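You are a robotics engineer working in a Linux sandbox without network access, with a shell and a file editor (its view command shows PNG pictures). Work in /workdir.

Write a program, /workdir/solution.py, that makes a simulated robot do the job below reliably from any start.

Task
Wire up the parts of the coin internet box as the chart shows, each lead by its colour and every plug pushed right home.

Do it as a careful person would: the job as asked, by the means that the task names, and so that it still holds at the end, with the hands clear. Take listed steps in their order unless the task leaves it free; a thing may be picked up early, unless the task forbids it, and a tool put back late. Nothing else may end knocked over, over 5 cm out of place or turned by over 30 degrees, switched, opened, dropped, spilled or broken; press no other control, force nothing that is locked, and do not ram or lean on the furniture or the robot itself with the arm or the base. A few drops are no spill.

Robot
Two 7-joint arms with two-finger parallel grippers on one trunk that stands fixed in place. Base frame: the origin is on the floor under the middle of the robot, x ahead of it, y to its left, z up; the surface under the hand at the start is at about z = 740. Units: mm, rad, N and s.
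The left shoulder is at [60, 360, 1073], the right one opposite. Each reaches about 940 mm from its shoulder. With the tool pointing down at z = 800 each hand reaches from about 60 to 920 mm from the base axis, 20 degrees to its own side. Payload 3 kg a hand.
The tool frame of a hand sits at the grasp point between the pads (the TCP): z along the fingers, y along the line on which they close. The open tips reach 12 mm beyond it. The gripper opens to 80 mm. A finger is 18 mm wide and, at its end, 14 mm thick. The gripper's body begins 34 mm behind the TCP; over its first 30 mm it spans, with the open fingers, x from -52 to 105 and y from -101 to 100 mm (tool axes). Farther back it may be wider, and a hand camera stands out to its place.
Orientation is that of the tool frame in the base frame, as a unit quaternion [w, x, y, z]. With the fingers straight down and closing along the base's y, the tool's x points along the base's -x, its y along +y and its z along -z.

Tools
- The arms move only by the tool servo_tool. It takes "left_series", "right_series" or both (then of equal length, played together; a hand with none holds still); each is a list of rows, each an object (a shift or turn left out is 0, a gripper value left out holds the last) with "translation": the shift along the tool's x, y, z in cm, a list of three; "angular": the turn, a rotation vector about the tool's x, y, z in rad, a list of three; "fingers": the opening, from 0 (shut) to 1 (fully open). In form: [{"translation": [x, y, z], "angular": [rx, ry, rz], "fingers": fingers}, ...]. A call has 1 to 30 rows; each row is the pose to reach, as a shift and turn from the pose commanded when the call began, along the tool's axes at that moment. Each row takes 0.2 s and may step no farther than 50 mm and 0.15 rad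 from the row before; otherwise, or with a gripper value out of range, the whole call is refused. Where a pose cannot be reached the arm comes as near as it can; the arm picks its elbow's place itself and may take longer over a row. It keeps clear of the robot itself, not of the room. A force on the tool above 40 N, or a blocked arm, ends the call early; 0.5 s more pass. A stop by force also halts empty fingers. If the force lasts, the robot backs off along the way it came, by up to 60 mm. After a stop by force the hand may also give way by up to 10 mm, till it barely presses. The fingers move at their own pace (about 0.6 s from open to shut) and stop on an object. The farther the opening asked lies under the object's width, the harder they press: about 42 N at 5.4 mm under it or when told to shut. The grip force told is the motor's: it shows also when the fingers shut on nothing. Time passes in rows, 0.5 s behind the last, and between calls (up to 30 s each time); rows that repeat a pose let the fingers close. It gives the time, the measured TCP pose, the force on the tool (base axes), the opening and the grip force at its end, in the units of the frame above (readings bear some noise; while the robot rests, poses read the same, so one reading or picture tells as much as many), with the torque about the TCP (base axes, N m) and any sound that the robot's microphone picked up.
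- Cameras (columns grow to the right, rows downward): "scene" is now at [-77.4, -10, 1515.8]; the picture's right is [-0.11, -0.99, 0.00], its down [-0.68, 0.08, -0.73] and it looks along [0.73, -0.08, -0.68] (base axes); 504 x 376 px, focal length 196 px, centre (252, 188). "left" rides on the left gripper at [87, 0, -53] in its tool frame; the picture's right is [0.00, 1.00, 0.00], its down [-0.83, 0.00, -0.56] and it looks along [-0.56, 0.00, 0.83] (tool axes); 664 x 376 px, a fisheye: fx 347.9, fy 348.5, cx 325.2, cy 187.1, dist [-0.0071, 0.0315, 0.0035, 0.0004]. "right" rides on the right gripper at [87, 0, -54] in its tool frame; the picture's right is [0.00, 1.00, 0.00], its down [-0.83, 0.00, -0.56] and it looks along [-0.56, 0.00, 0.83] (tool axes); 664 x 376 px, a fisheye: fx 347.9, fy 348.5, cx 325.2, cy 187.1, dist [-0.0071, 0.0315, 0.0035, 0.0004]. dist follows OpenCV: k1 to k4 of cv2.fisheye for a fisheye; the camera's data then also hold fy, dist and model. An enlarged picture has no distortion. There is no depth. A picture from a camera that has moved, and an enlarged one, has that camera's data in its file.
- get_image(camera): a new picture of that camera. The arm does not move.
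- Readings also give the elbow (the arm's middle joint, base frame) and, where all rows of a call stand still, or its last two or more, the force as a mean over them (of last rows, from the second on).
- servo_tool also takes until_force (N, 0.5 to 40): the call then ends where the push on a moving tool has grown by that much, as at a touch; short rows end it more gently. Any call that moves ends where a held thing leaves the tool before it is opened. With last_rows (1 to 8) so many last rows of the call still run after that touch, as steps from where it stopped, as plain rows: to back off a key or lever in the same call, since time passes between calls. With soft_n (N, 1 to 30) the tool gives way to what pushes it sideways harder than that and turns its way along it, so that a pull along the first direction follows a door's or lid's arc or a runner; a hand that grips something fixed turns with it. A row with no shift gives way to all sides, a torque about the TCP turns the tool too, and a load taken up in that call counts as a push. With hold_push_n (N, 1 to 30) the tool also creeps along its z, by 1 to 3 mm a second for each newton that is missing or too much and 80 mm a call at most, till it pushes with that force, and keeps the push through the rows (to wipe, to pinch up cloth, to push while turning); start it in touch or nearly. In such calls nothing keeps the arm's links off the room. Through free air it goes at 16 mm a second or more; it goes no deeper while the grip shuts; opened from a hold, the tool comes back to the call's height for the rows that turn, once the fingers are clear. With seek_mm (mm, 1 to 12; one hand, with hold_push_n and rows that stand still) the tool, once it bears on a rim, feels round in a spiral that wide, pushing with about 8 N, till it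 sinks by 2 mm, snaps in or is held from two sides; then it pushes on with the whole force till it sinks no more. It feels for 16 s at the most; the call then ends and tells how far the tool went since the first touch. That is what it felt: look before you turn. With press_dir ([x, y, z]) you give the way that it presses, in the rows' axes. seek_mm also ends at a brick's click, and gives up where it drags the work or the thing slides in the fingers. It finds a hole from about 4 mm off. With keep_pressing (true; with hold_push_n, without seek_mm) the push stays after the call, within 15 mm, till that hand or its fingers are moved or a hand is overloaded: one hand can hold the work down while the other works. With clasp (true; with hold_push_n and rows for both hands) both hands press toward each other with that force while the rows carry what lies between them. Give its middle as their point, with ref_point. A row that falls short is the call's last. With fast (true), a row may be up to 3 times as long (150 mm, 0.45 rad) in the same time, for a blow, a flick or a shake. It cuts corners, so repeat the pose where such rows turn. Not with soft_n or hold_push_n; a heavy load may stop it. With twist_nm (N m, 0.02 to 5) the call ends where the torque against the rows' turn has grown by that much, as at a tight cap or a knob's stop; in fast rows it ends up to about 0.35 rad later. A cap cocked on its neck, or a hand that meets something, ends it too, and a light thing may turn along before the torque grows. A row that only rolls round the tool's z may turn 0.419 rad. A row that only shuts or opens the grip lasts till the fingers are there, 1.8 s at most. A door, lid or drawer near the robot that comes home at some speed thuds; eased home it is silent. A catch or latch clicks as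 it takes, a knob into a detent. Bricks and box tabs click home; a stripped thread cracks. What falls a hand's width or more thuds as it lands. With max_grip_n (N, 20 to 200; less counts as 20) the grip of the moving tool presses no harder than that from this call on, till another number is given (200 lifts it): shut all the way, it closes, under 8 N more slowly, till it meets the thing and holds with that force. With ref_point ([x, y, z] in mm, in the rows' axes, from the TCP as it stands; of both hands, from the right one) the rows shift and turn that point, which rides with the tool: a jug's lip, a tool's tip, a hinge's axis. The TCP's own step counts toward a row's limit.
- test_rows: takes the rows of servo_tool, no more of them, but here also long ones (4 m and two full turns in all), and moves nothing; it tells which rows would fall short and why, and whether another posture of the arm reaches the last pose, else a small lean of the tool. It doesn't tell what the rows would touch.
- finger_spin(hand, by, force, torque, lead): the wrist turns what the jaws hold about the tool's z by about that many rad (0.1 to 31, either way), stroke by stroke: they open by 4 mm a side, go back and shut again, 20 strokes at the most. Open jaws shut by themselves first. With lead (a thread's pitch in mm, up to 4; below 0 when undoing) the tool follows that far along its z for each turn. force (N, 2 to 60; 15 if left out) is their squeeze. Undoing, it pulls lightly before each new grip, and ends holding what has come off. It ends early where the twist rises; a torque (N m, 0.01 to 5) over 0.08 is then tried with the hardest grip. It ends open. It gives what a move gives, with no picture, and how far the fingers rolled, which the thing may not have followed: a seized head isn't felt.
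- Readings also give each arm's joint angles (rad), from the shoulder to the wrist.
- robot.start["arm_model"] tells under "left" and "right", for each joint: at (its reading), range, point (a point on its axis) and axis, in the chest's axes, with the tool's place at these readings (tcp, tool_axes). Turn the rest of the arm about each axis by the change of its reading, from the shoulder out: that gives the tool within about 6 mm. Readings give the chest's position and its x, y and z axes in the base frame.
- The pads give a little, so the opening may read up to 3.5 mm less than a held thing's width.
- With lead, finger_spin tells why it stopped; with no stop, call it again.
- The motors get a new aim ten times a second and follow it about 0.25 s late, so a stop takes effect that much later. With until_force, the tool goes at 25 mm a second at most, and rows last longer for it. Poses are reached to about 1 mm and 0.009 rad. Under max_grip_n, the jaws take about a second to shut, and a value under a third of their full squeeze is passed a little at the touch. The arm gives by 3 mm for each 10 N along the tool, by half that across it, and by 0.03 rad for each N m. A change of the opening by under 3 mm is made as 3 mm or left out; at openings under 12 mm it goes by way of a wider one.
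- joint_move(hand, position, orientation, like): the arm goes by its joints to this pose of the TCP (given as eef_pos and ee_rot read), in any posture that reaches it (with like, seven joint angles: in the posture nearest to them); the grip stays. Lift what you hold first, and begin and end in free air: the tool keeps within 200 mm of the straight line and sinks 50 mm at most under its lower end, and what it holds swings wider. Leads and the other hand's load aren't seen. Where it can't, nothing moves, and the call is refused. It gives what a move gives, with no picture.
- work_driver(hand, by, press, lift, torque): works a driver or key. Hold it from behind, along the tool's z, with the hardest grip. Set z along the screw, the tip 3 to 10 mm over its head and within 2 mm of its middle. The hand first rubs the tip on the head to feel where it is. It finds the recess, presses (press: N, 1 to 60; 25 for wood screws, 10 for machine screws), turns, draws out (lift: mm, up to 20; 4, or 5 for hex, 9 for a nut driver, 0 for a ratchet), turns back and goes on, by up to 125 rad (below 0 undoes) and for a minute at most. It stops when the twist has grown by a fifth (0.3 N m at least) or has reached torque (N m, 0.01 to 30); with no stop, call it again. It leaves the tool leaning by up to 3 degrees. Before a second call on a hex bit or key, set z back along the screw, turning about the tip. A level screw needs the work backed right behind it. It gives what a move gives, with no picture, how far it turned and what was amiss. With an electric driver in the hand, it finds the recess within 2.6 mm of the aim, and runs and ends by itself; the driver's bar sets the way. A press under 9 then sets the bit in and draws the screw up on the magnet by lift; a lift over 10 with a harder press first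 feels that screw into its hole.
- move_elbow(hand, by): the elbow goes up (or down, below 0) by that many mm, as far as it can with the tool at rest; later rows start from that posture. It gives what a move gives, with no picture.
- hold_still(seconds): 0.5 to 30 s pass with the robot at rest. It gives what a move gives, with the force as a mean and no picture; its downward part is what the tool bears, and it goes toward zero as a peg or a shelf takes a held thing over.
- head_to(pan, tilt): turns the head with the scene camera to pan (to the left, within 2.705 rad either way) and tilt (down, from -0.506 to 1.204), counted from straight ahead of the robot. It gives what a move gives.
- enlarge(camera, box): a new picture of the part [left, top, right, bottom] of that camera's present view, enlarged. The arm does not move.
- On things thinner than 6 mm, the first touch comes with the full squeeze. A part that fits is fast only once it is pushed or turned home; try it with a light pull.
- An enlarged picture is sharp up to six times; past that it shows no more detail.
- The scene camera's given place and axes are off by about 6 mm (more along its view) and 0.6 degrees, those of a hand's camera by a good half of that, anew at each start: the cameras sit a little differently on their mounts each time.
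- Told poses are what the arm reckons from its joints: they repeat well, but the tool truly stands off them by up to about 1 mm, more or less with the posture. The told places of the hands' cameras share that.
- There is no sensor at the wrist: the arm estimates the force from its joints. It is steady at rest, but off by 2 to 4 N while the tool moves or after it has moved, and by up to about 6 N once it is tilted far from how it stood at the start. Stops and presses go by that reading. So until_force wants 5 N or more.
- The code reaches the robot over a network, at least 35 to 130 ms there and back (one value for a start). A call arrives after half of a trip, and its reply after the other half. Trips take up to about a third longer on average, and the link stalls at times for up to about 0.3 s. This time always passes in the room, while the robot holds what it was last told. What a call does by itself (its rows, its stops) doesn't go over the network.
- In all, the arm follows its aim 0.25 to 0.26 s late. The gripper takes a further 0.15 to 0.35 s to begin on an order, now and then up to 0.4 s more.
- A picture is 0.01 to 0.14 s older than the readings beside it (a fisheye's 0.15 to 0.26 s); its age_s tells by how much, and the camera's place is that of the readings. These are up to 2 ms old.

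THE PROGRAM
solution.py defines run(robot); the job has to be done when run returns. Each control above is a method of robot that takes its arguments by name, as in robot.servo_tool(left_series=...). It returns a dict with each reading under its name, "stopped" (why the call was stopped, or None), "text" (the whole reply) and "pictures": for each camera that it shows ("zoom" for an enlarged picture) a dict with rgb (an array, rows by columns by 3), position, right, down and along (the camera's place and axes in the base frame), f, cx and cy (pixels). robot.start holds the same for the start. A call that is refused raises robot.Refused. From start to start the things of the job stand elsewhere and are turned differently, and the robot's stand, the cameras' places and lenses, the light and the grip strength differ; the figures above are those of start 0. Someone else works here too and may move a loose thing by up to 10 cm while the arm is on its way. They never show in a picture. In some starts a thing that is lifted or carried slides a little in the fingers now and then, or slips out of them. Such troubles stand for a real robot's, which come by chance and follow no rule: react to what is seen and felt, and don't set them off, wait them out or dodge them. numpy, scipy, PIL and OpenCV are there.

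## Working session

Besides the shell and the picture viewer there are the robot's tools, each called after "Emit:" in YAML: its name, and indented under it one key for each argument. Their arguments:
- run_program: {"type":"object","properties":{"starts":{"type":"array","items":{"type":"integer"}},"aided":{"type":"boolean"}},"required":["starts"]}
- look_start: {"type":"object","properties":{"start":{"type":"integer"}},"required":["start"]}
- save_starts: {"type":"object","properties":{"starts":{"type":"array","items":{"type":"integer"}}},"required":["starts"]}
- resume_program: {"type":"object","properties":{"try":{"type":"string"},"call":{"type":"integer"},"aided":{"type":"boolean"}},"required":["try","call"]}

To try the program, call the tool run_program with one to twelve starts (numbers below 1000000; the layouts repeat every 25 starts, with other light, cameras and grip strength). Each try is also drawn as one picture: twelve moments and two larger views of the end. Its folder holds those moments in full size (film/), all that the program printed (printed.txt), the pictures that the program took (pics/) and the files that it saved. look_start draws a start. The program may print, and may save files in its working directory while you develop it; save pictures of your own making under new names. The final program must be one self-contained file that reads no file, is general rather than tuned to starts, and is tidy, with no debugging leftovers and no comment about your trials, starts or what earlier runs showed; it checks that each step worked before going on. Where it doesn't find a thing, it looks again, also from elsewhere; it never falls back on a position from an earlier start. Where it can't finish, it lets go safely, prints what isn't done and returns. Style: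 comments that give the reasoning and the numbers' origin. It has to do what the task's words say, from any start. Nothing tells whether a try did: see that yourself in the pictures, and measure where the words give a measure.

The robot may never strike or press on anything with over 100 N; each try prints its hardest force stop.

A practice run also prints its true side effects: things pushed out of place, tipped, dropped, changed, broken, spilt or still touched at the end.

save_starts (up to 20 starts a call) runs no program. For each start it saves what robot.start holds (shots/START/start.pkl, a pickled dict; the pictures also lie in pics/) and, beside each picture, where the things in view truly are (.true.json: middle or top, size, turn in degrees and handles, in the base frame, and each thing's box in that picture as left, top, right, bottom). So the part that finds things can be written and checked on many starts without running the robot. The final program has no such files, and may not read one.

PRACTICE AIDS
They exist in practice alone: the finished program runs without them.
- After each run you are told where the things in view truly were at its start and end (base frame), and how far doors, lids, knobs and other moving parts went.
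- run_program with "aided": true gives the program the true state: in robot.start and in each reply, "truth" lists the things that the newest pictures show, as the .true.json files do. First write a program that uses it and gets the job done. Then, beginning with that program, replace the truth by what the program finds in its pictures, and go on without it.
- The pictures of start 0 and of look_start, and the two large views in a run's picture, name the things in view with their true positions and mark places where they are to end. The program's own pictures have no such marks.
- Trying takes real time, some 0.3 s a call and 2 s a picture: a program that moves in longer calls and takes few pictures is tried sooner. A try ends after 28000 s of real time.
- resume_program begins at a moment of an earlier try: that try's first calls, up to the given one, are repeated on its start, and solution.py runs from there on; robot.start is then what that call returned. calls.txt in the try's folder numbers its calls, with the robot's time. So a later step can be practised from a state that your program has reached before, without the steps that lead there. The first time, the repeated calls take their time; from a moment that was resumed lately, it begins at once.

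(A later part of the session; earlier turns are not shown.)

View /workdir/runs/002_start1/pics/000_scene.png

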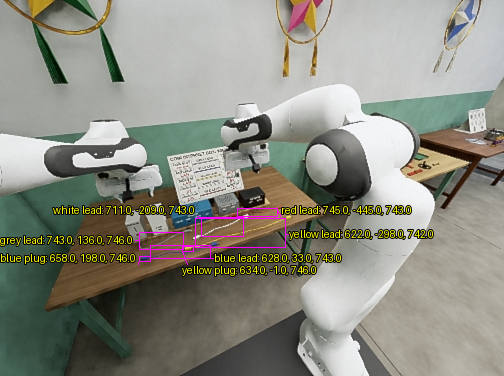

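View /workdir/dev/m_a.png

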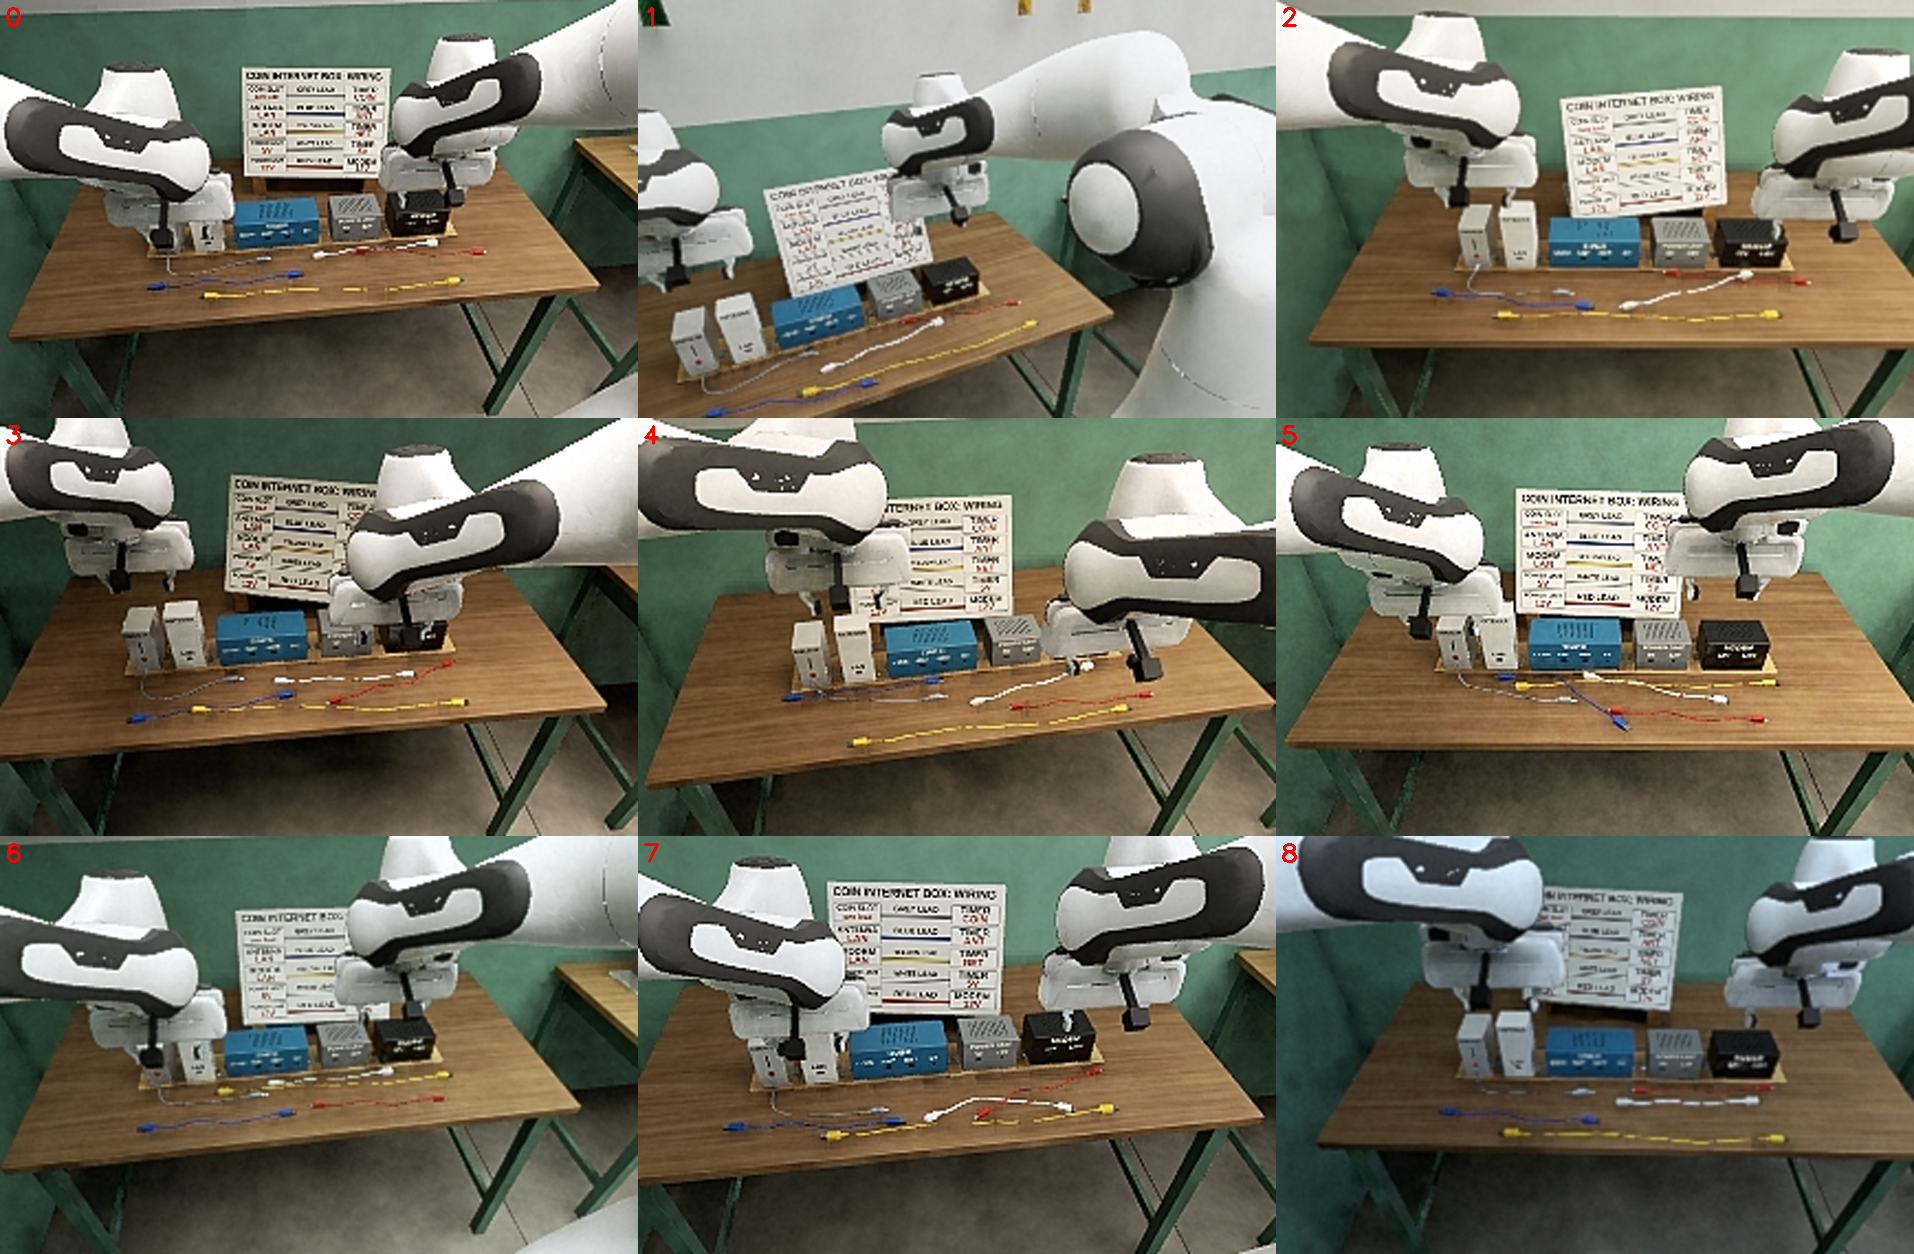

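View /workdir/dev/h_a.png

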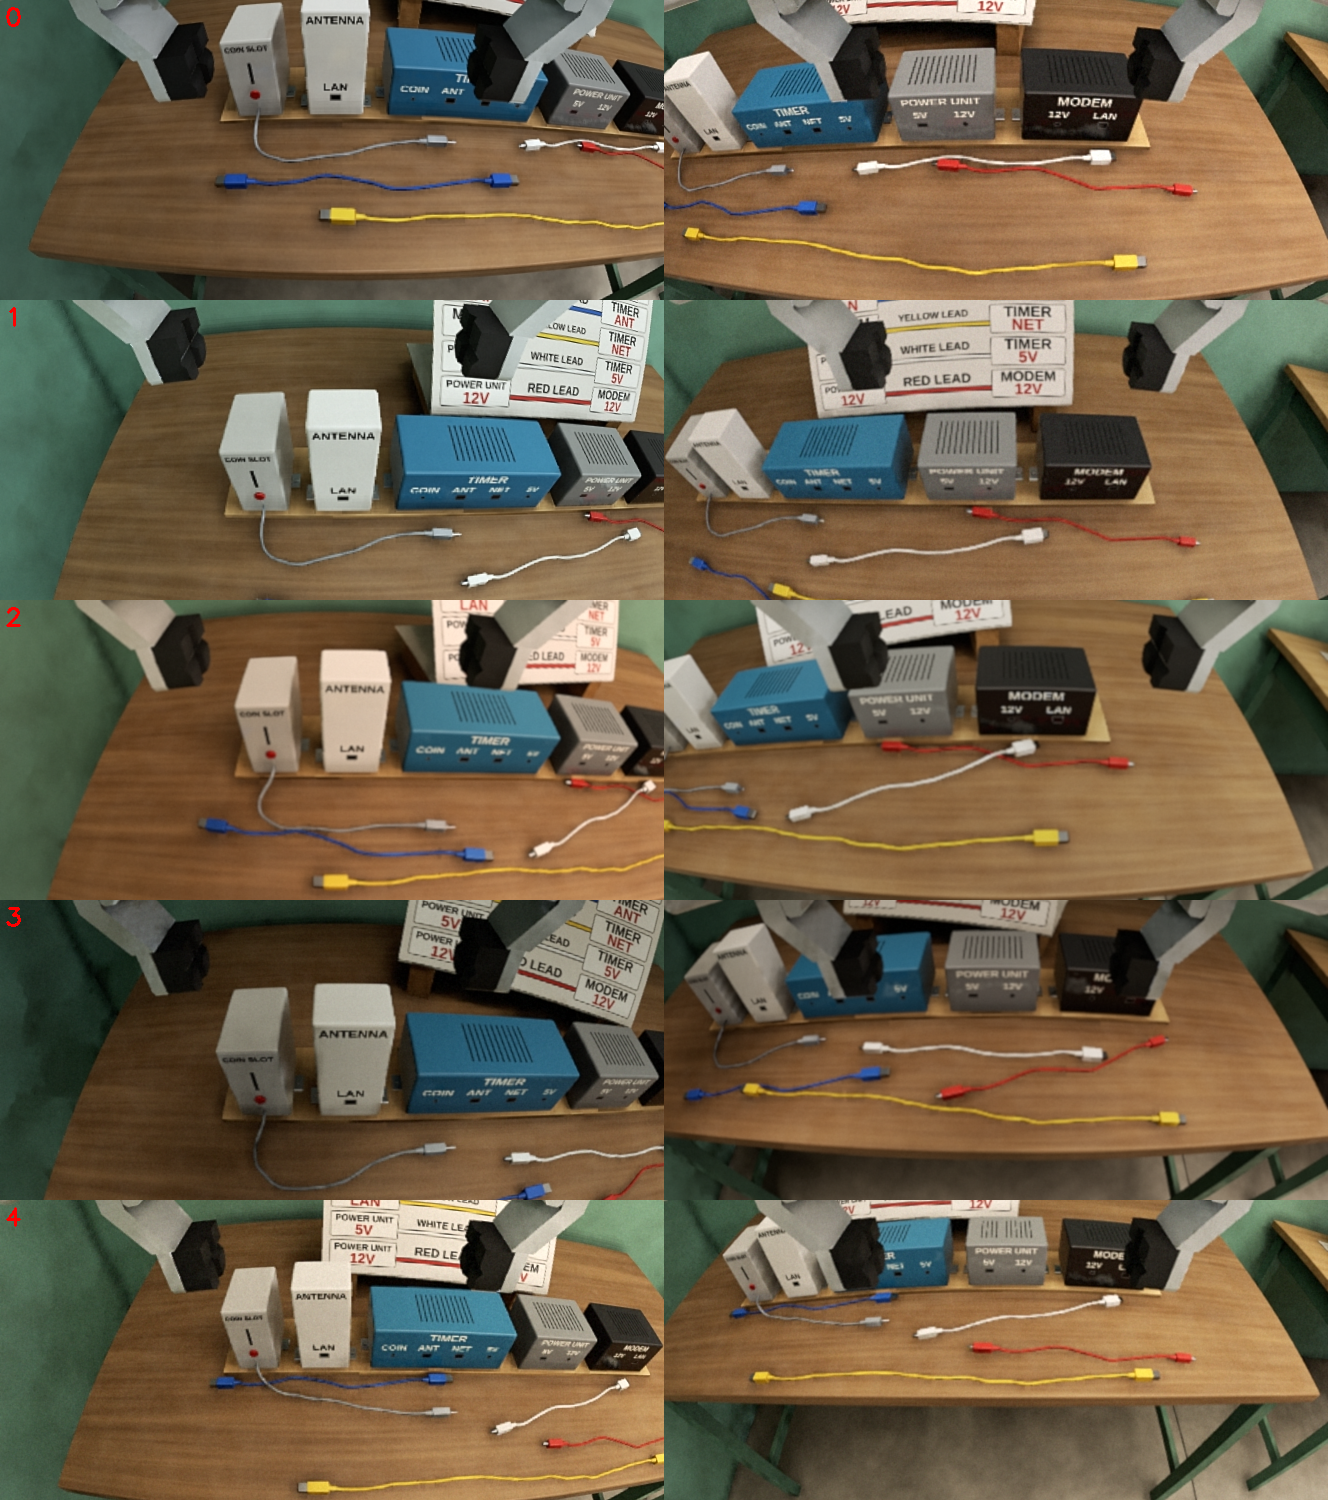

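View /workdir/dev/m_b.png

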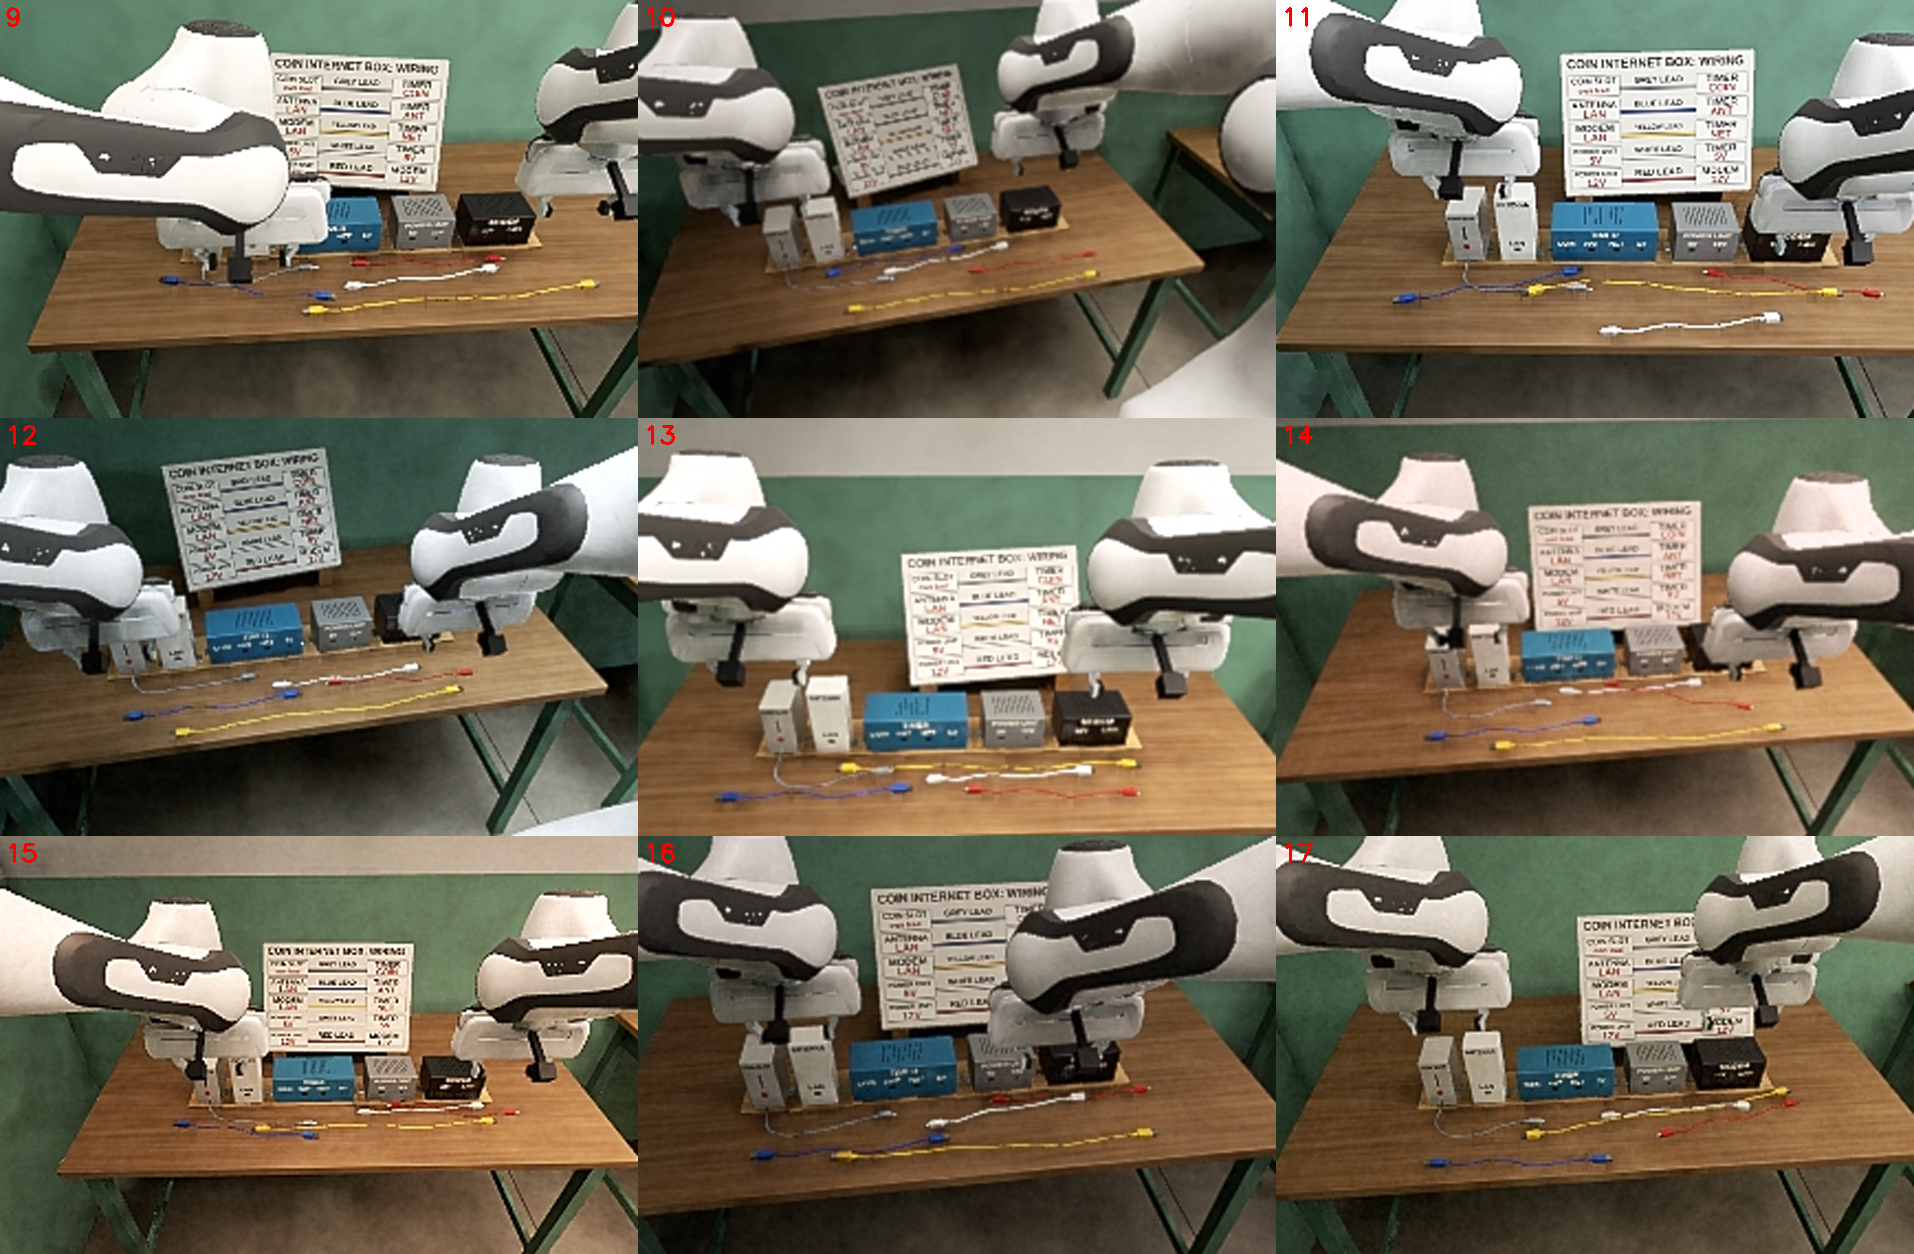

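View /workdir/dev/m_c.png

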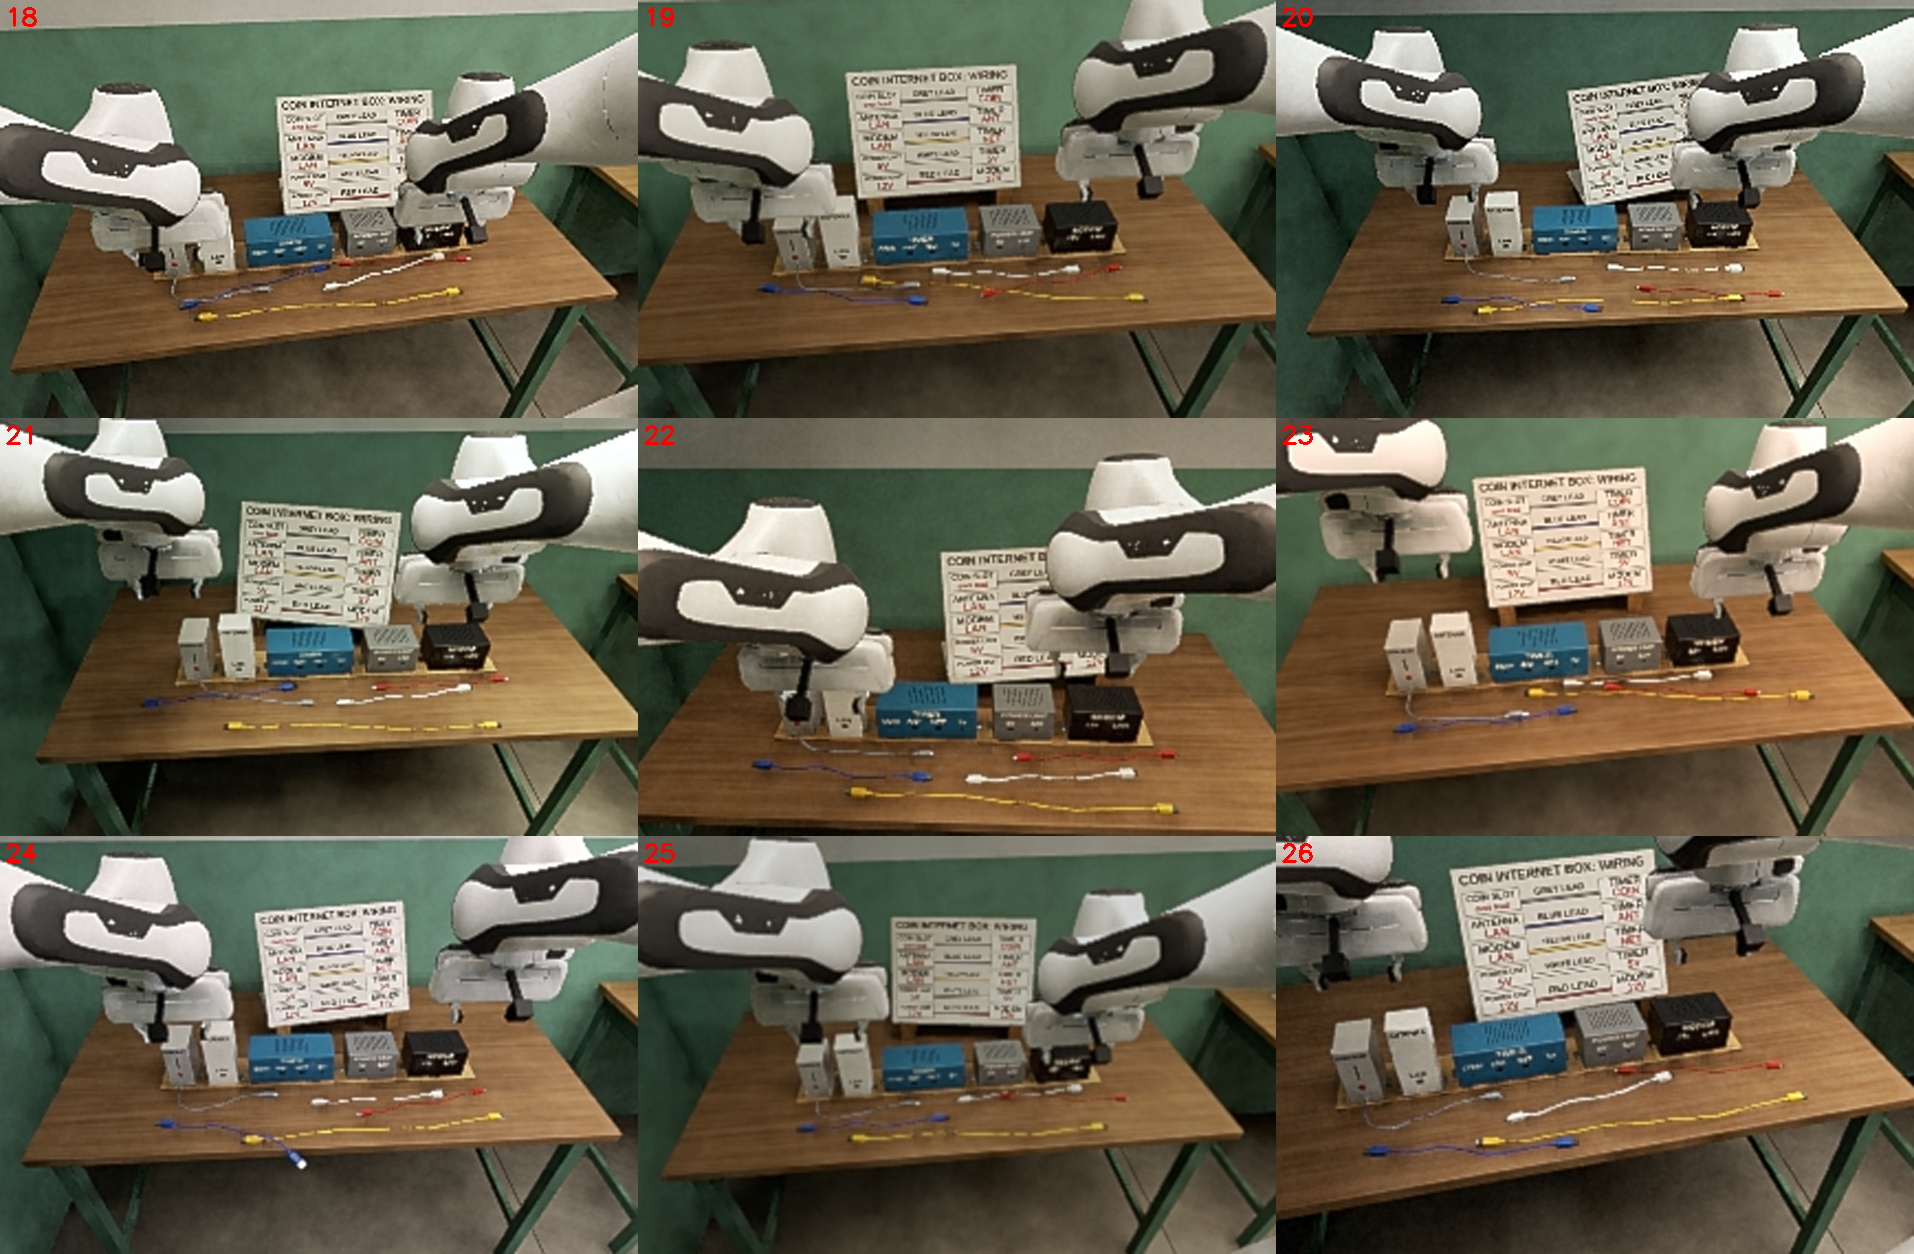

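```bash
cd /workdir; cat > dev/tr.py <<'E'
import json,glob
for s in range(30):
    seen={}
    for f in glob.glob(f'shots/{s}/pics/*.true.json'):
        for t in json.load(open(f))['things']:
            if 'plug' in t['name'] or 'lead' not in t['name']:
                seen[(t['name'],tuple(t['centre']))]=t
    print(s,' '.join(f"{k[0][0]}{'U' if t['size'][0]>16 else ''}({k[1][0]:.0f},{k[1][1]:.0f},{k[1][2]:.0f}|{t['yaw']:.0f},{t['tilt']})" for k,t in sorted(seen.items())))
E
python3 dev/tr.py
```

```text
0 b(681,287,746|1,90) b(685,-48,746|-179,90) g(748,28,746|180,90) r(713,-539,746|172,90) r(752,-230,746|-6,90) w(749,-120,746|9,90) wU(766,-429,746|-177,90) y(615,-438,746|178,90) y(634,157,746|-2,90)
1 b(602,-132,746|173,90) b(658,198,746|-9,90) g(755,-19,746|175,90) r(718,-599,746|170,90) r(772,-292,746|-10,90) w(687,-55,746|8,90) wU(735,-363,746|-172,90) y(618,-596,746|179,90) y(634,-1,746|-7,90)
2 b(665,10,746|173,90) b(706,342,746|-7,90) g(708,55,746|175,90) r(747,-513,746|176,90) r(778,-204,746|-5,90) w(666,-93,746|18,90) wU(772,-386,747|-160,88) y(634,187,746|0,90) y(638,-408,746|-180,90)
3 b(637,321,746|7,90) b(676,-12,746|-173,90) g(743,111,746|-178,90) r(647,-127,746|17,90) r(742,-423,746|-160,90) wU(713,-313,746|176,90) w(724,-3,746|-3,90) y(608,-405,746|176,90) y(648,188,746|-4,90)
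4 b(766,224,746|1,90) b(771,-111,746|-179,90) g(712,-109,746|-178,90) r(637,-601,746|177,90) r(651,-290,746|-3,90) w(682,-203,746|14,90) wU(762,-504,746|-166,90) y(600,72,746|0,90) y(602,-523,746|-180,90)
5 b(619,-68,746|132,90) b(767,206,746|6,90) g(690,54,746|180,90) r(633,-372,746|175,90) r(656,-61,746|-5,90) wU(693,-300,746|164,90) w(772,0,747|-18,88) y(735,162,746|8,90) y(750,-431,746|-180,90)
6 b(641,286,746|1,90) b(645,-48,746|-179,90) g(720,21,746|-180,90) r(643,-443,746|176,90) r(663,-133,746|-4,90) w(760,-28,746|1,90) wU(765,-339,746|-179,90) y(725,-488,746|178,90) y(744,107,746|-2,90)
7 b(652,8,746|176,90) b(678,341,746|-4,90) g(687,39,746|178,90) r(652,-185,747|30,88) r(756,-475,746|-165,90) wU(646,-366,746|152,90) w(656,-73,746|26,90) y(627,136,746|0,90) y(630,-459,746|-180,90)
8 b(645,31,746|177,90) b(666,366,746|-3,90) g(740,50,746|-178,90) r(749,-90,746|3,90) r(766,-401,746|-177,90) w(707,-47,746|2,90) wU(719,-358,746|-178,90) y(597,-386,746|180,90) y(601,209,746|0,90)
9 b(658,-85,746|169,90) b(726,243,746|-11,90) g(748,-52,746|-177,90) r(752,-484,746|179,90) r(755,-173,746|-1,90) w(685,-151,746|6,90) wU(719,-460,746|-174,90) y(617,-63,746|4,90) y(655,-657,746|-176,90)
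10 b(745,109,746|13,90) b(769,-223,746|-177,90) g(695,-16,746|175,90) r(669,-563,746|179,90) r(675,-252,746|-1,90) w(719,-35,746|7,90) wU(752,-344,746|-174,90) y(595,-531,746|179,90) y(609,64,746|-1,90)
11 b(680,378,746|15,90) b(762,54,746|-168,90) g(715,33,746|173,90) r(703,-549,746|169,90) r(761,-243,746|-11,90) w(599,-24,746|6,90) wU(636,-333,746|-174,90) y(704,-466,746|177,90) y(705,125,748|17,85)
12 b(660,208,746|1,90) b(666,-126,746|-179,90) g(739,-41,746|-176,90) r(666,-541,746|175,90) r(688,-231,746|-5,90) w(699,-107,746|0,90) wU(702,-418,746|-180,90) y(595,109,746|2,90) y(615,-485,746|-178,90)
13 b(670,401,746|3,90) b(683,67,746|-178,90) g(735,103,746|-176,90) r(658,-392,746|176,90) r(675,-81,746|-4,90) w(707,-3,746|3,90) wU(722,-314,746|-180,90) y(737,-415,746|169,90) y(744,179,746|-1,90)
14 b(642,232,746|3,90) b(658,-102,746|-177,90) g(724,4,746|174,90) r(670,-462,746|160,90) r(773,-168,747|-23,87) w(759,-56,746|-7,90) wU(760,-368,746|179,90) y(597,-504,746|180,90) y(600,91,746|0,90)
15 b(669,-1,746|172,90) b(717,331,746|-8,90) g(711,1,746|-177,90) r(741,-543,746|-177,90) r(778,-239,746|-2,90) w(753,-152,746|1,90) wU(770,-462,746|-177,89) y(694,124,746|1,90) y(710,-471,746|-179,90)
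16 b(662,265,746|-2,90) b(666,-70,746|-175,90) g(747,28,746|-175,90) r(761,-523,746|179,90) r(765,-212,746|-2,90) w(708,-71,746|11,90) wU(749,-379,749|179,93) y(630,-482,746|179,90) y(641,113,746|-3,90)
17 b(603,-75,746|178,90) b(618,260,746|-2,90) g(723,58,746|176,90) r(665,-225,746|13,90) r(736,-528,746|-167,90) w(730,-106,746|4,90) wU(736,-417,747|170,87) y(684,66,746|9,90) y(777,-522,746|-171,90)
18 b(689,138,746|16,90) b(767,-189,746|-173,90) g(711,-40,746|171,90) r(745,-564,746|176,90) r(777,-254,746|-6,90) w(695,-202,746|12,90) wU(766,-506,746|-169,88) y(632,-492,746|179,90) y(643,103,746|-1,90)
19 b(670,2,746|169,90) b(739,330,746|-11,90) g(718,12,746|179,90) r(679,-157,747|11,87) r(735,-462,746|-170,90) wU(737,-362,746|-179,90) w(760,-53,746|-8,90) y(634,-476,746|169,90) y(745,108,746|-11,90)
20 b(598,-45,746|172,90) b(641,285,746|1,90) g(696,9,746|-176,90) r(619,-489,746|173,90) r(655,-179,746|-7,90) wU(713,-421,746|176,90) w(731,-111,746|-4,90) y(602,204,746|8,90) y(610,-389,746|178,90)
21 b(717,327,746|7,90) b(754,-5,746|-173,90) g(695,-55,746|173,90) r(740,-243,746|2,90) r(755,-554,746|-178,90) w(691,-142,746|6,90) wU(725,-452,746|-174,90) y(597,-474,746|177,90) y(628,120,746|-3,90)
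22 b(678,91,746|176,90) b(702,425,746|-4,90) g(745,85,746|-179,90) r(741,-122,746|3,90) r(759,-433,746|-177,90) w(675,-21,746|4,90) wU(701,-331,746|-176,90) y(610,-383,746|178,90) y(633,211,746|-2,90)
23 b(679,273,746|2,90) b(688,-62,746|-178,90) g(690,43,746|-178,90) r(692,-478,746|169,90) r(749,-172,746|-11,90) wU(764,-391,746|178,90) w(773,-80,746|-2,90) y(670,-589,746|172,90) y(751,1,746|-8,90)
24 b(551,-15,727|134,59) b(658,292,746|-9,90) g(749,46,746|175,90) r(669,-194,746|11,90) r(731,-499,746|-169,90) w(714,-76,746|2,90) wU(726,-387,746|-178,90) y(596,86,746|3,90) y(637,-507,746|-176,90)
25 b(681,287,746|1,90) b(685,-48,746|-179,90) g(748,28,746|180,90) r(713,-539,746|172,90) r(752,-230,746|-6,90) w(749,-120,746|9,90) wU(766,-429,746|-177,90) y(615,-438,746|178,90) y(634,157,746|-2,90)
26 b(602,-132,746|173,90) b(658,198,746|-9,90) g(755,-19,746|175,90) r(718,-599,746|170,90) r(772,-292,746|-10,90) w(687,-55,746|8,90) wU(735,-363,746|-172,90) y(618,-596,746|179,90) y(634,-1,746|-7,90)
27 b(665,10,746|173,90) b(706,342,746|-7,90) g(708,55,746|175,90) r(747,-513,746|176,90) r(778,-204,746|-5,90) w(666,-93,746|18,90) wU(772,-386,747|-160,88) y(634,187,746|0,90) y(638,-408,746|-180,90)
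28 b(637,321,746|7,90) b(676,-12,746|-173,90) g(743,111,746|-178,90) r(647,-127,746|17,90) r(742,-423,746|-160,90) wU(713,-313,746|176,90) w(724,-3,746|-3,90) y(608,-405,746|176,90) y(648,188,746|-4,90)
29 b(766,224,746|1,90) b(771,-111,746|-179,90) g(712,-109,746|-178,90) r(637,-601,746|177,90) r(651,-290,746|-3,90) w(682,-203,746|14,90) wU(762,-504,746|-166,90) y(600,72,746|0,90) y(602,-523,746|-180,90)
```

```bash
cd /workdir; cat > dev/base.py <<'E'
import numpy as np, cv2, pickle, time
from scipy.spatial.transform import Rotation as Rot
def quat2R(q): return Rot.from_quat([q[1],q[2],q[3],q[0]]).as_matrix()
def R2quat(R):
    q=Rot.from_matrix(R).as_quat(); return [q[3],q[0],q[1],q[2]]
def Rz(a): return Rot.from_rotvec([0,0,a]).as_matrix()
def Ry(a): return Rot.from_rotvec([0,a,0]).as_matrix()
def Rx(a): return Rot.from_rotvec([a,0,0]).as_matrix()
DOWN=np.diag([-1.,1,-1])
def toolR(yaw=0,pitch=0,roll=0):
    return Rz(np.radians(yaw))@Rx(np.radians(roll))@Ry(-np.radians(pitch))@DOWN
class B:
    def __init__(s,robot):
        s.r=robot; s.last=robot.start; s.log=[]
        s.cmd={h:s.pose(h) for h in('left','right')}
    def pose(s,h): return np.array(s.last[h+'_eef_pos'],float),quat2R(s.last[h+'_ee_rot'])
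    def rows(s,h,p,R,n,f=None):
        p0,R0=s.cmd[h]; d=R0.T@(np.array(p,float)-p0); w=Rot.from_matrix(R0.T@R).as_rotvec()
        out=[]
        for i in range(1,n+1):
            r={'translation':list(d*i/n/10),'angular':list(w*i/n)}
            if f is not None: r['fingers']=f
            out.append(r)
        return out
    def move(s,h,p,R,f=None,step=40,**k):
        p0,R0=s.cmd[h]
        n=int(max(1,np.ceil(np.linalg.norm(np.array(p)-p0)/step),np.ceil(Rot.from_matrix(R0.T@R).magnitude()/0.13)))
        t=time.time()
        s.last=s.r.servo_tool(**{h+'_series':s.rows(h,p,R,n,f)},**k)
        s.cmd[h]=(np.array(p,float),R)
        pp,RR=s.pose(h)
        print('move',h,np.round(p,1),'err',np.round(pp-p,1),round(Rot.from_matrix(RR.T@R).magnitude(),4),s.last['stopped'],s.last[h+'_contact_force'],s.last[h+'_opening'],list(s.last.get('pictures',{})),round(time.time()-t,2))
        if s.last['stopped'] or np.linalg.norm(pp-p)>5: s.cmd[h]=(pp,RR); print(s.last['text'])
        return s.last
    def snap(s,cam,box=None,tag=''):
        t=time.time()
        r=s.r.enlarge(camera=cam,box=box) if box is not None else s.r.get_image(camera=cam)
        pic=r['pictures']['zoom' if box is not None else cam]
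        print('snap',cam,box,tag,{a:(b if a!='rgb' else b.shape) for a,b in pic.items()},round(time.time()-t,2),[k for k in r if k not in s.last])
        s.log.append(dict(cam=cam,box=box,tag=tag,pic=dict(pic),read={k:v for k,v in s.last.items() if k!='pictures'}))
        return pic
    def save(s): pickle.dump(s.log,open('log.pkl','wb'))
E
cat dev/base.py > solution.py; cat >> solution.py <<'E'
def run(robot):
    b=B(robot)
    print([k for k in dir(robot) if not k.startswith('_')])
    b.snap('scene',[210,95,300,160],'chart')
    b.move('left',[500,400,1030],toolR())
    print(b.last['text'])
    b.move('right',[690,-120,900],toolR(0,20))
    b.snap('right')
    r=robot.enlarge(camera='right',box=[220,100,440,230]); print(r['text'], list(r))
    b.snap('right',[220,100,440,230])
    b.snap('right',[270,130,380,192])
    b.snap('right',[0,0,664,376])
    b.snap('right',[0,100,200,300])
    b.snap('scene',[200,100,330,200],'hand')
    b.move('right',[690,-300,900],toolR(0,20))
    b.snap('right')
    b.snap('right',[220,100,440,230])
    b.save()
E
```

```text
(no output)
```

Emit:
run_program:
  starts: [0]
  aided: true

```text
start 0: the program ran to its end; ended at 8 s after 13 calls; force stops 0; side effects: none; picture: runs/004_start0/film.png
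truly, at the start (base frame, mm): blue lead middle [683.0, 119.0, 743.0]; blue plug middle [681.0, 287.0, 746.0], turned 1.0 degrees; blue plug middle [685.0, -48.0, 746.0], turned -179.0 degrees; yellow lead middle [625.0, -140.0, 742.0]; yellow plug middle [634.0, 157.0, 746.0], turned -2.0 degrees; yellow plug middle [615.0, -438.0, 746.0], turned 178.0 degrees; white lead middle [761.0, -274.0, 743.0]; white plug middle [749.0, -120.0, 746.0], turned 9.0 degrees; white plug middle [766.0, -429.0, 746.0], turned -177.0 degrees; red lead middle [734.0, -385.0, 743.0]; red plug middle [752.0, -230.0, 746.0], turned -6.0 degrees; red plug middle [713.0, -539.0, 746.0], turned 172.0 degrees; grey lead middle [738.0, 184.0, 746.0]; grey plug middle [748.0, 28.0, 746.0], turned 180.0 degrees
truly, at the end (base frame, mm): blue lead middle [683.0, 119.0, 743.0]; blue plug middle [681.0, 287.0, 746.0], turned 1.0 degrees; blue plug middle [685.0, -48.0, 746.0], turned -179.0 degrees; yellow lead middle [625.0, -140.0, 742.0]; yellow plug middle [634.0, 157.0, 746.0], turned -2.0 degrees; yellow plug middle [615.0, -438.0, 746.0], turned 178.0 degrees; white lead middle [761.0, -274.0, 743.0]; white plug middle [749.0, -120.0, 746.0], turned 9.0 degrees; white plug middle [766.0, -429.0, 746.0], turned -177.0 degrees; red lead middle [734.0, -385.0, 743.0]; red plug middle [752.0, -230.0, 746.0], turned -6.0 degrees; red plug middle [713.0, -539.0, 746.0], turned 172.0 degrees; grey lead middle [738.0, 184.0, 746.0]; grey plug middle [748.0, 28.0, 746.0], turned 180.0 degrees
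 [220, 100, 440, 230]  {'position': array([ 591. , -118.7,  920.1]), 'right': array([-0.002,  1.   , -0.001]), 'down': array([0.5832, 0.0021, 0.8123]), 'along': array([ 0.8123,  0.0011, -0.5832]), 'f': 992.1, 'cx': 316.4, 'cy': 399.7, 'age_s': 0.241, 'rgb': (664, 664, 3)} 0.93 ['2.85 times; it has an f, cx and cy of its own']
snap right [270, 130, 380, 192]  {'position': array([ 591. , -118.8,  920.2]), 'right': array([-0.0021,  1.    , -0.001 ]), 'down': array([0.5831, 0.0022, 0.8124]), 'along': array([ 0.8124,  0.0011, -0.5831]), 'f': 2064.2, 'cx': 332.7, 'cy': 489.1, 'age_s': 0.212, 'rgb': (664, 664, 3)} 0.97 ['5.93 times; it has an f, cx and cy of its own']
snap right [0, 0, 664, 376]  {'position': array([ 591. , -118.8,  920.2]), 'right': array([-0.0021,  1.    , -0.0011]), 'down': array([0.5831, 0.0022, 0.8124]), 'along': array([ 0.8124,  0.0011, -0.5831]), 'f': 214.8, 'cx': 319.3, 'cy': 330.7, 'age_s': 0.225, 'rgb': (664, 664, 3)} 1.13 ['0.62 times; it has an f, cx and cy of its own']
snap right [0, 100, 200, 300]  {'position': array([ 591. , -118.8,  920.2]), 'right': array([-0.0021,  1.    , -0.0011]), 'down': array([0.5831, 0.0022, 0.8123]), 'along': array([ 0.8123,  0.0011, -0.5831]), 'f': 670.4, 'cx': 916.3, 'cy': 293.2, 'age_s': 0.219, 'rgb': (664, 664, 3)} 1.02 ['1.93 times; it has an f, cx and cy of its own']
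snap scene [200, 100, 330, 200] hand {'position': array([ -77.5,  -10. , 1515.8]), 'right': array([-0.1141, -0.9935,  0.    ]), 'down': array([-0.6779,  0.0778, -0.7311]), 'along': array([ 0.7263, -0.0834, -0.6823]), 'f': 738.9, 'cx': 203.1, 'cy': 330.9, 'age_s': 0.04, 'rgb': (376, 504, 3)} 0.55 ['3.76 times; it has an f, cx and cy of its own']
move right [ 690 -300  900] err [-0.3  0.3  0.3] 0.0048 None [0.8, -0.6, -0.4] 80.0 [] 1.11
snap right None  {'position': array([ 590.3, -299. ,  920.4]), 'right': array([-2.6e-03,  1.0e+00, -2.0e-04]), 'down': array([0.5832, 0.0016, 0.8123]), 'along': array([ 0.8123,  0.002 , -0.5832]), 'f': 347.9, 'cx': 325.2, 'cy': 187.1, 'fy': 348.5, 'dist': array([-0.0071,  0.0315,  0.0035,  0.0004]), 'model': 'fisheye', 'age_s': 0.219, 'rgb': (376, 664, 3)} 0.96 ['taken']
snap right [220, 100, 440, 230]  {'position': array([ 590.5, -298. ,  920.5]), 'right': array([-3.e-03,  1.e+00, -5.e-04]), 'down': array([0.5832, 0.0022, 0.8124]), 'along': array([ 0.8124,  0.0022, -0.5832]), 'f': 992.1, 'cx': 316.4, 'cy': 399.7, 'age_s': 0.223, 'rgb': (664, 664, 3)} 0.92 ['2.85 times; it has an f, cx and cy of its own']
```

```bash
cd /workdir; ls runs/004_start0 runs/004_start0/*/; cat runs/004_start0/calls.txt; cut -c1-400 runs/004_start0/printed.txt | head -70
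```

```text
runs/004_start0:
calls.txt
film
film.png
log.pkl
pics
printed.txt
solution.py

runs/004_start0/film/:
00_0s.png
01_0s.png
02_0s.png
03_5s.png
04_5s.png
05_5s.png
06_5s.png
07_5s.png
08_5s.png
09_8s.png
10_8s.png
11_8s.png

runs/004_start0/pics/:
000_left.json
000_left.png
000_right.json
000_right.png
000_scene.json
000_scene.png
001_zoom.json
001_zoom.png
004_right.json
004_right.png
005_zoom.json
005_zoom.png
006_zoom.json
006_zoom.png
007_zoom.json
007_zoom.png
009_zoom.json
009_zoom.png
010_zoom.json
010_zoom.png
011_zoom.json
011_zoom.png
013_right.json
013_right.png
014_zoom.json
014_zoom.png
1 0.1 s enlarge
2 2.2 s servo_tool
3 4.5 s servo_tool
4 4.6 s get_image
5 4.8 s enlarge
6 4.9 s enlarge
7 5.1 s enlarge
8 5.3 s enlarge
9 5.4 s enlarge
10 5.6 s enlarge
11 7.2 s servo_tool
12 7.3 s get_image
13 7.5 s enlarge
['Refused', 'start']
snap scene [210, 95, 300, 160] chart {'position': array([ -77.4,  -10. , 1515.8]), 'right': array([-0.1141, -0.9935,  0.    ]), 'down': array([-0.6779,  0.0778, -0.7311]), 'along': array([ 0.7263, -0.0834, -0.6823]), 'f': 1100.5, 'cx': 235.2, 'cy': 526.8, 'age_s': 0.023, 'rgb': (376, 504, 3)} 0.65 ['5.60 times; it has an f, cx and cy of its own']
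move left [ 500  400 1030] err [0.2 0.3 0.3] 0.0028 None [-0.6, 1.5, -1.9] 80.0 [] 1.22
clock: 2.2
left_eef_pos: [500.2, 400.3, 1030.3]
left_ee_rot: [0.0, 0.001, 1.0, -0.001]
left_contact_force: [-0.6, 1.5, -1.9]
left_ft_torque: [-0.18, -0.21, 0.09]
left_opening: 80.0
left_gripper_force: 0.1
left_joint angles: [0.105, -0.271, -0.192, 2.475, -0.061, 0.934, -0.045]
left_elbow: [55.1, 376.1, 1399.0]
right_eef_pos: [563.1, -302.5, 1041.4]
right_ee_rot: [0.0, 0.0, 1.0, 0.0]
right_contact_force: [1.8, 0.0, 0.2]
right_ft_torque: [-0.1, 0.05, 0.12]
right_opening: 80.0
right_gripper_force: 0.0
right_joint angles: [0.072, -0.089, 0.042, 2.255, 0.005, 0.977, 0.11]
right_elbow: [114.1, -352.9, 1395.1]
left joints allow a turn about the tool's z of: [4.363, -2.269]
chest position: [-0.2, -0.2, 1073.0]
chest axes: [[1.0, 0.0001, -0.0001], [-0.0001, 1.0, 0.0001], [0.0001, -0.0001, 1.0]]
head pan, tilt: [-0.115, 0.75]
move right [ 690 -120  900] err [ 0.4 -0.2 -0.4] 0.0029 None [2.1, -1.3, -1.0] 80.0 [] 1.37
snap right None  {'position': array([ 591.1, -118.7,  920.1]), 'right': array([-0.0016,  1.    , -0.001 ]), 'down': array([0.5835, 0.0018, 0.8121]), 'along': array([ 8.121e-01,  7.000e-04, -5.835e-01]), 'f': 347.9, 'cx': 325.2, 'cy': 187.1, 'fy': 348.5, 'dist': array([-0.0071,  0.0315,  0.0035,  0.0004]), 'model': 'fisheye', 'age_s': 0.231, 'rgb': (376, 664, 3)} 1.11 ['taken']
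2.85 times; it has an f, cx and cy of its own ['stopped', 'text', '2.85 times; it has an f, cx and cy of its own', 'truth', 'pictures']
snap right [220, 100, 440, 230]  {'position': array([ 591. , -118.7,  920.1]), 'right': array([-0.002,  1.   , -0.001]), 'down': array([0.5832, 0.0021, 0.8123]), 'along': array([ 0.8123,  0.0011, -0.5832]), 'f': 992.1, 'cx': 316.4, 'cy': 399.7, 'age_s': 0.241, 'rgb': (664, 664, 3)} 0.93 ['2.85 times; it has an f, cx and cy of its own']
snap right [270, 130, 380, 192]  {'position': array([ 591. , -118.8,  920.2]), 'right': array([-0.0021,  1.    , -0.001 ]), 'down': array([0.5831, 0.0022, 0.8124]), 'along': array([ 0.8124,  0.0011, -0.5831]), 'f': 2064.2, 'cx': 332.7, 'cy': 489.1, 'age_s': 0.212, 'rgb': (664, 664, 3)} 0.97 ['5.93 times; it has an f, cx and cy of its own']
snap right [0, 0, 664, 376]  {'position': array([ 591. , -118.8,  920.2]), 'right': array([-0.0021,  1.    , -0.0011]), 'down': array([0.5831, 0.0022, 0.8124]), 'along': array([ 0.8124,  0.0011, -0.5831]), 'f': 214.8, 'cx': 319.3, 'cy': 330.7, 'age_s': 0.225, 'rgb': (664, 664, 3)} 1.13 ['0.62 times; it has an f, cx and cy of its own']
snap right [0, 100, 200, 300]  {'position': array([ 591. , -118.8,  920.2]), 'right': array([-0.0021,  1.    , -0.0011]), 'down': array([0.5831, 0.0022, 0.8123]), 'along': array([ 0.8123,  0.0011, -0.5831]), 'f': 670.4, 'cx': 916.3, 'cy': 293.2, 'age_s': 0.219, 'rgb': (664, 664, 3)} 1.02 ['1.93 times; it has an f, cx and cy of its own']
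snap scene [200, 100, 330, 200] hand {'position': array([ -77.5,  -10. , 1515.8]), 'right': array([-0.1141, -0.9935,  0.    ]), 'down': array([-0.6779,  0.0778, -0.7311]), 'along': array([ 0.7263, -0.0834, -0.6823]), 'f': 738.9, 'cx': 203.1, 'cy': 330.9, 'age_s': 0.04, 'rgb': (376, 504, 3)} 0.55 ['3.76 times; it has an f, cx and cy of its own']
move right [ 690 -300  900] err [-0.3  0.3  0.3] 0.0048 None [0.8, -0.6, -0.4] 80.0 [] 1.11
snap right None  {'position': array([ 590.3, -299. ,  920.4]), 'right': array([-2.6e-03,  1.0e+00, -2.0e-04]), 'down': array([0.5832, 0.0016, 0.8123]), 'along': array([ 0.8123,  0.002 , -0.5832]), 'f': 347.9, 'cx': 325.2, 'cy': 187.1, 'fy': 348.5, 'dist': array([-0.0071,  0.0315,  0.0035,  0.0004]), 'model': 'fisheye', 'age_s': 0.219, 'rgb': (376, 664, 3)} 0.96 ['taken']
snap right [220, 100, 440, 230]  {'position': array([ 590.5, -298. ,  920.5]), 'right': array([-3.e-03,  1.e+00, -5.e-04]), 'down': array([0.5832, 0.0022, 0.8124]), 'along': array([ 0.8124,  0.0022, -0.5832]), 'f': 992.1, 'cx': 316.4, 'cy': 399.7, 'age_s': 0.223, 'rgb': (664, 664, 3)} 0.92 ['2.85 times; it has an f, cx and cy of its own']
```

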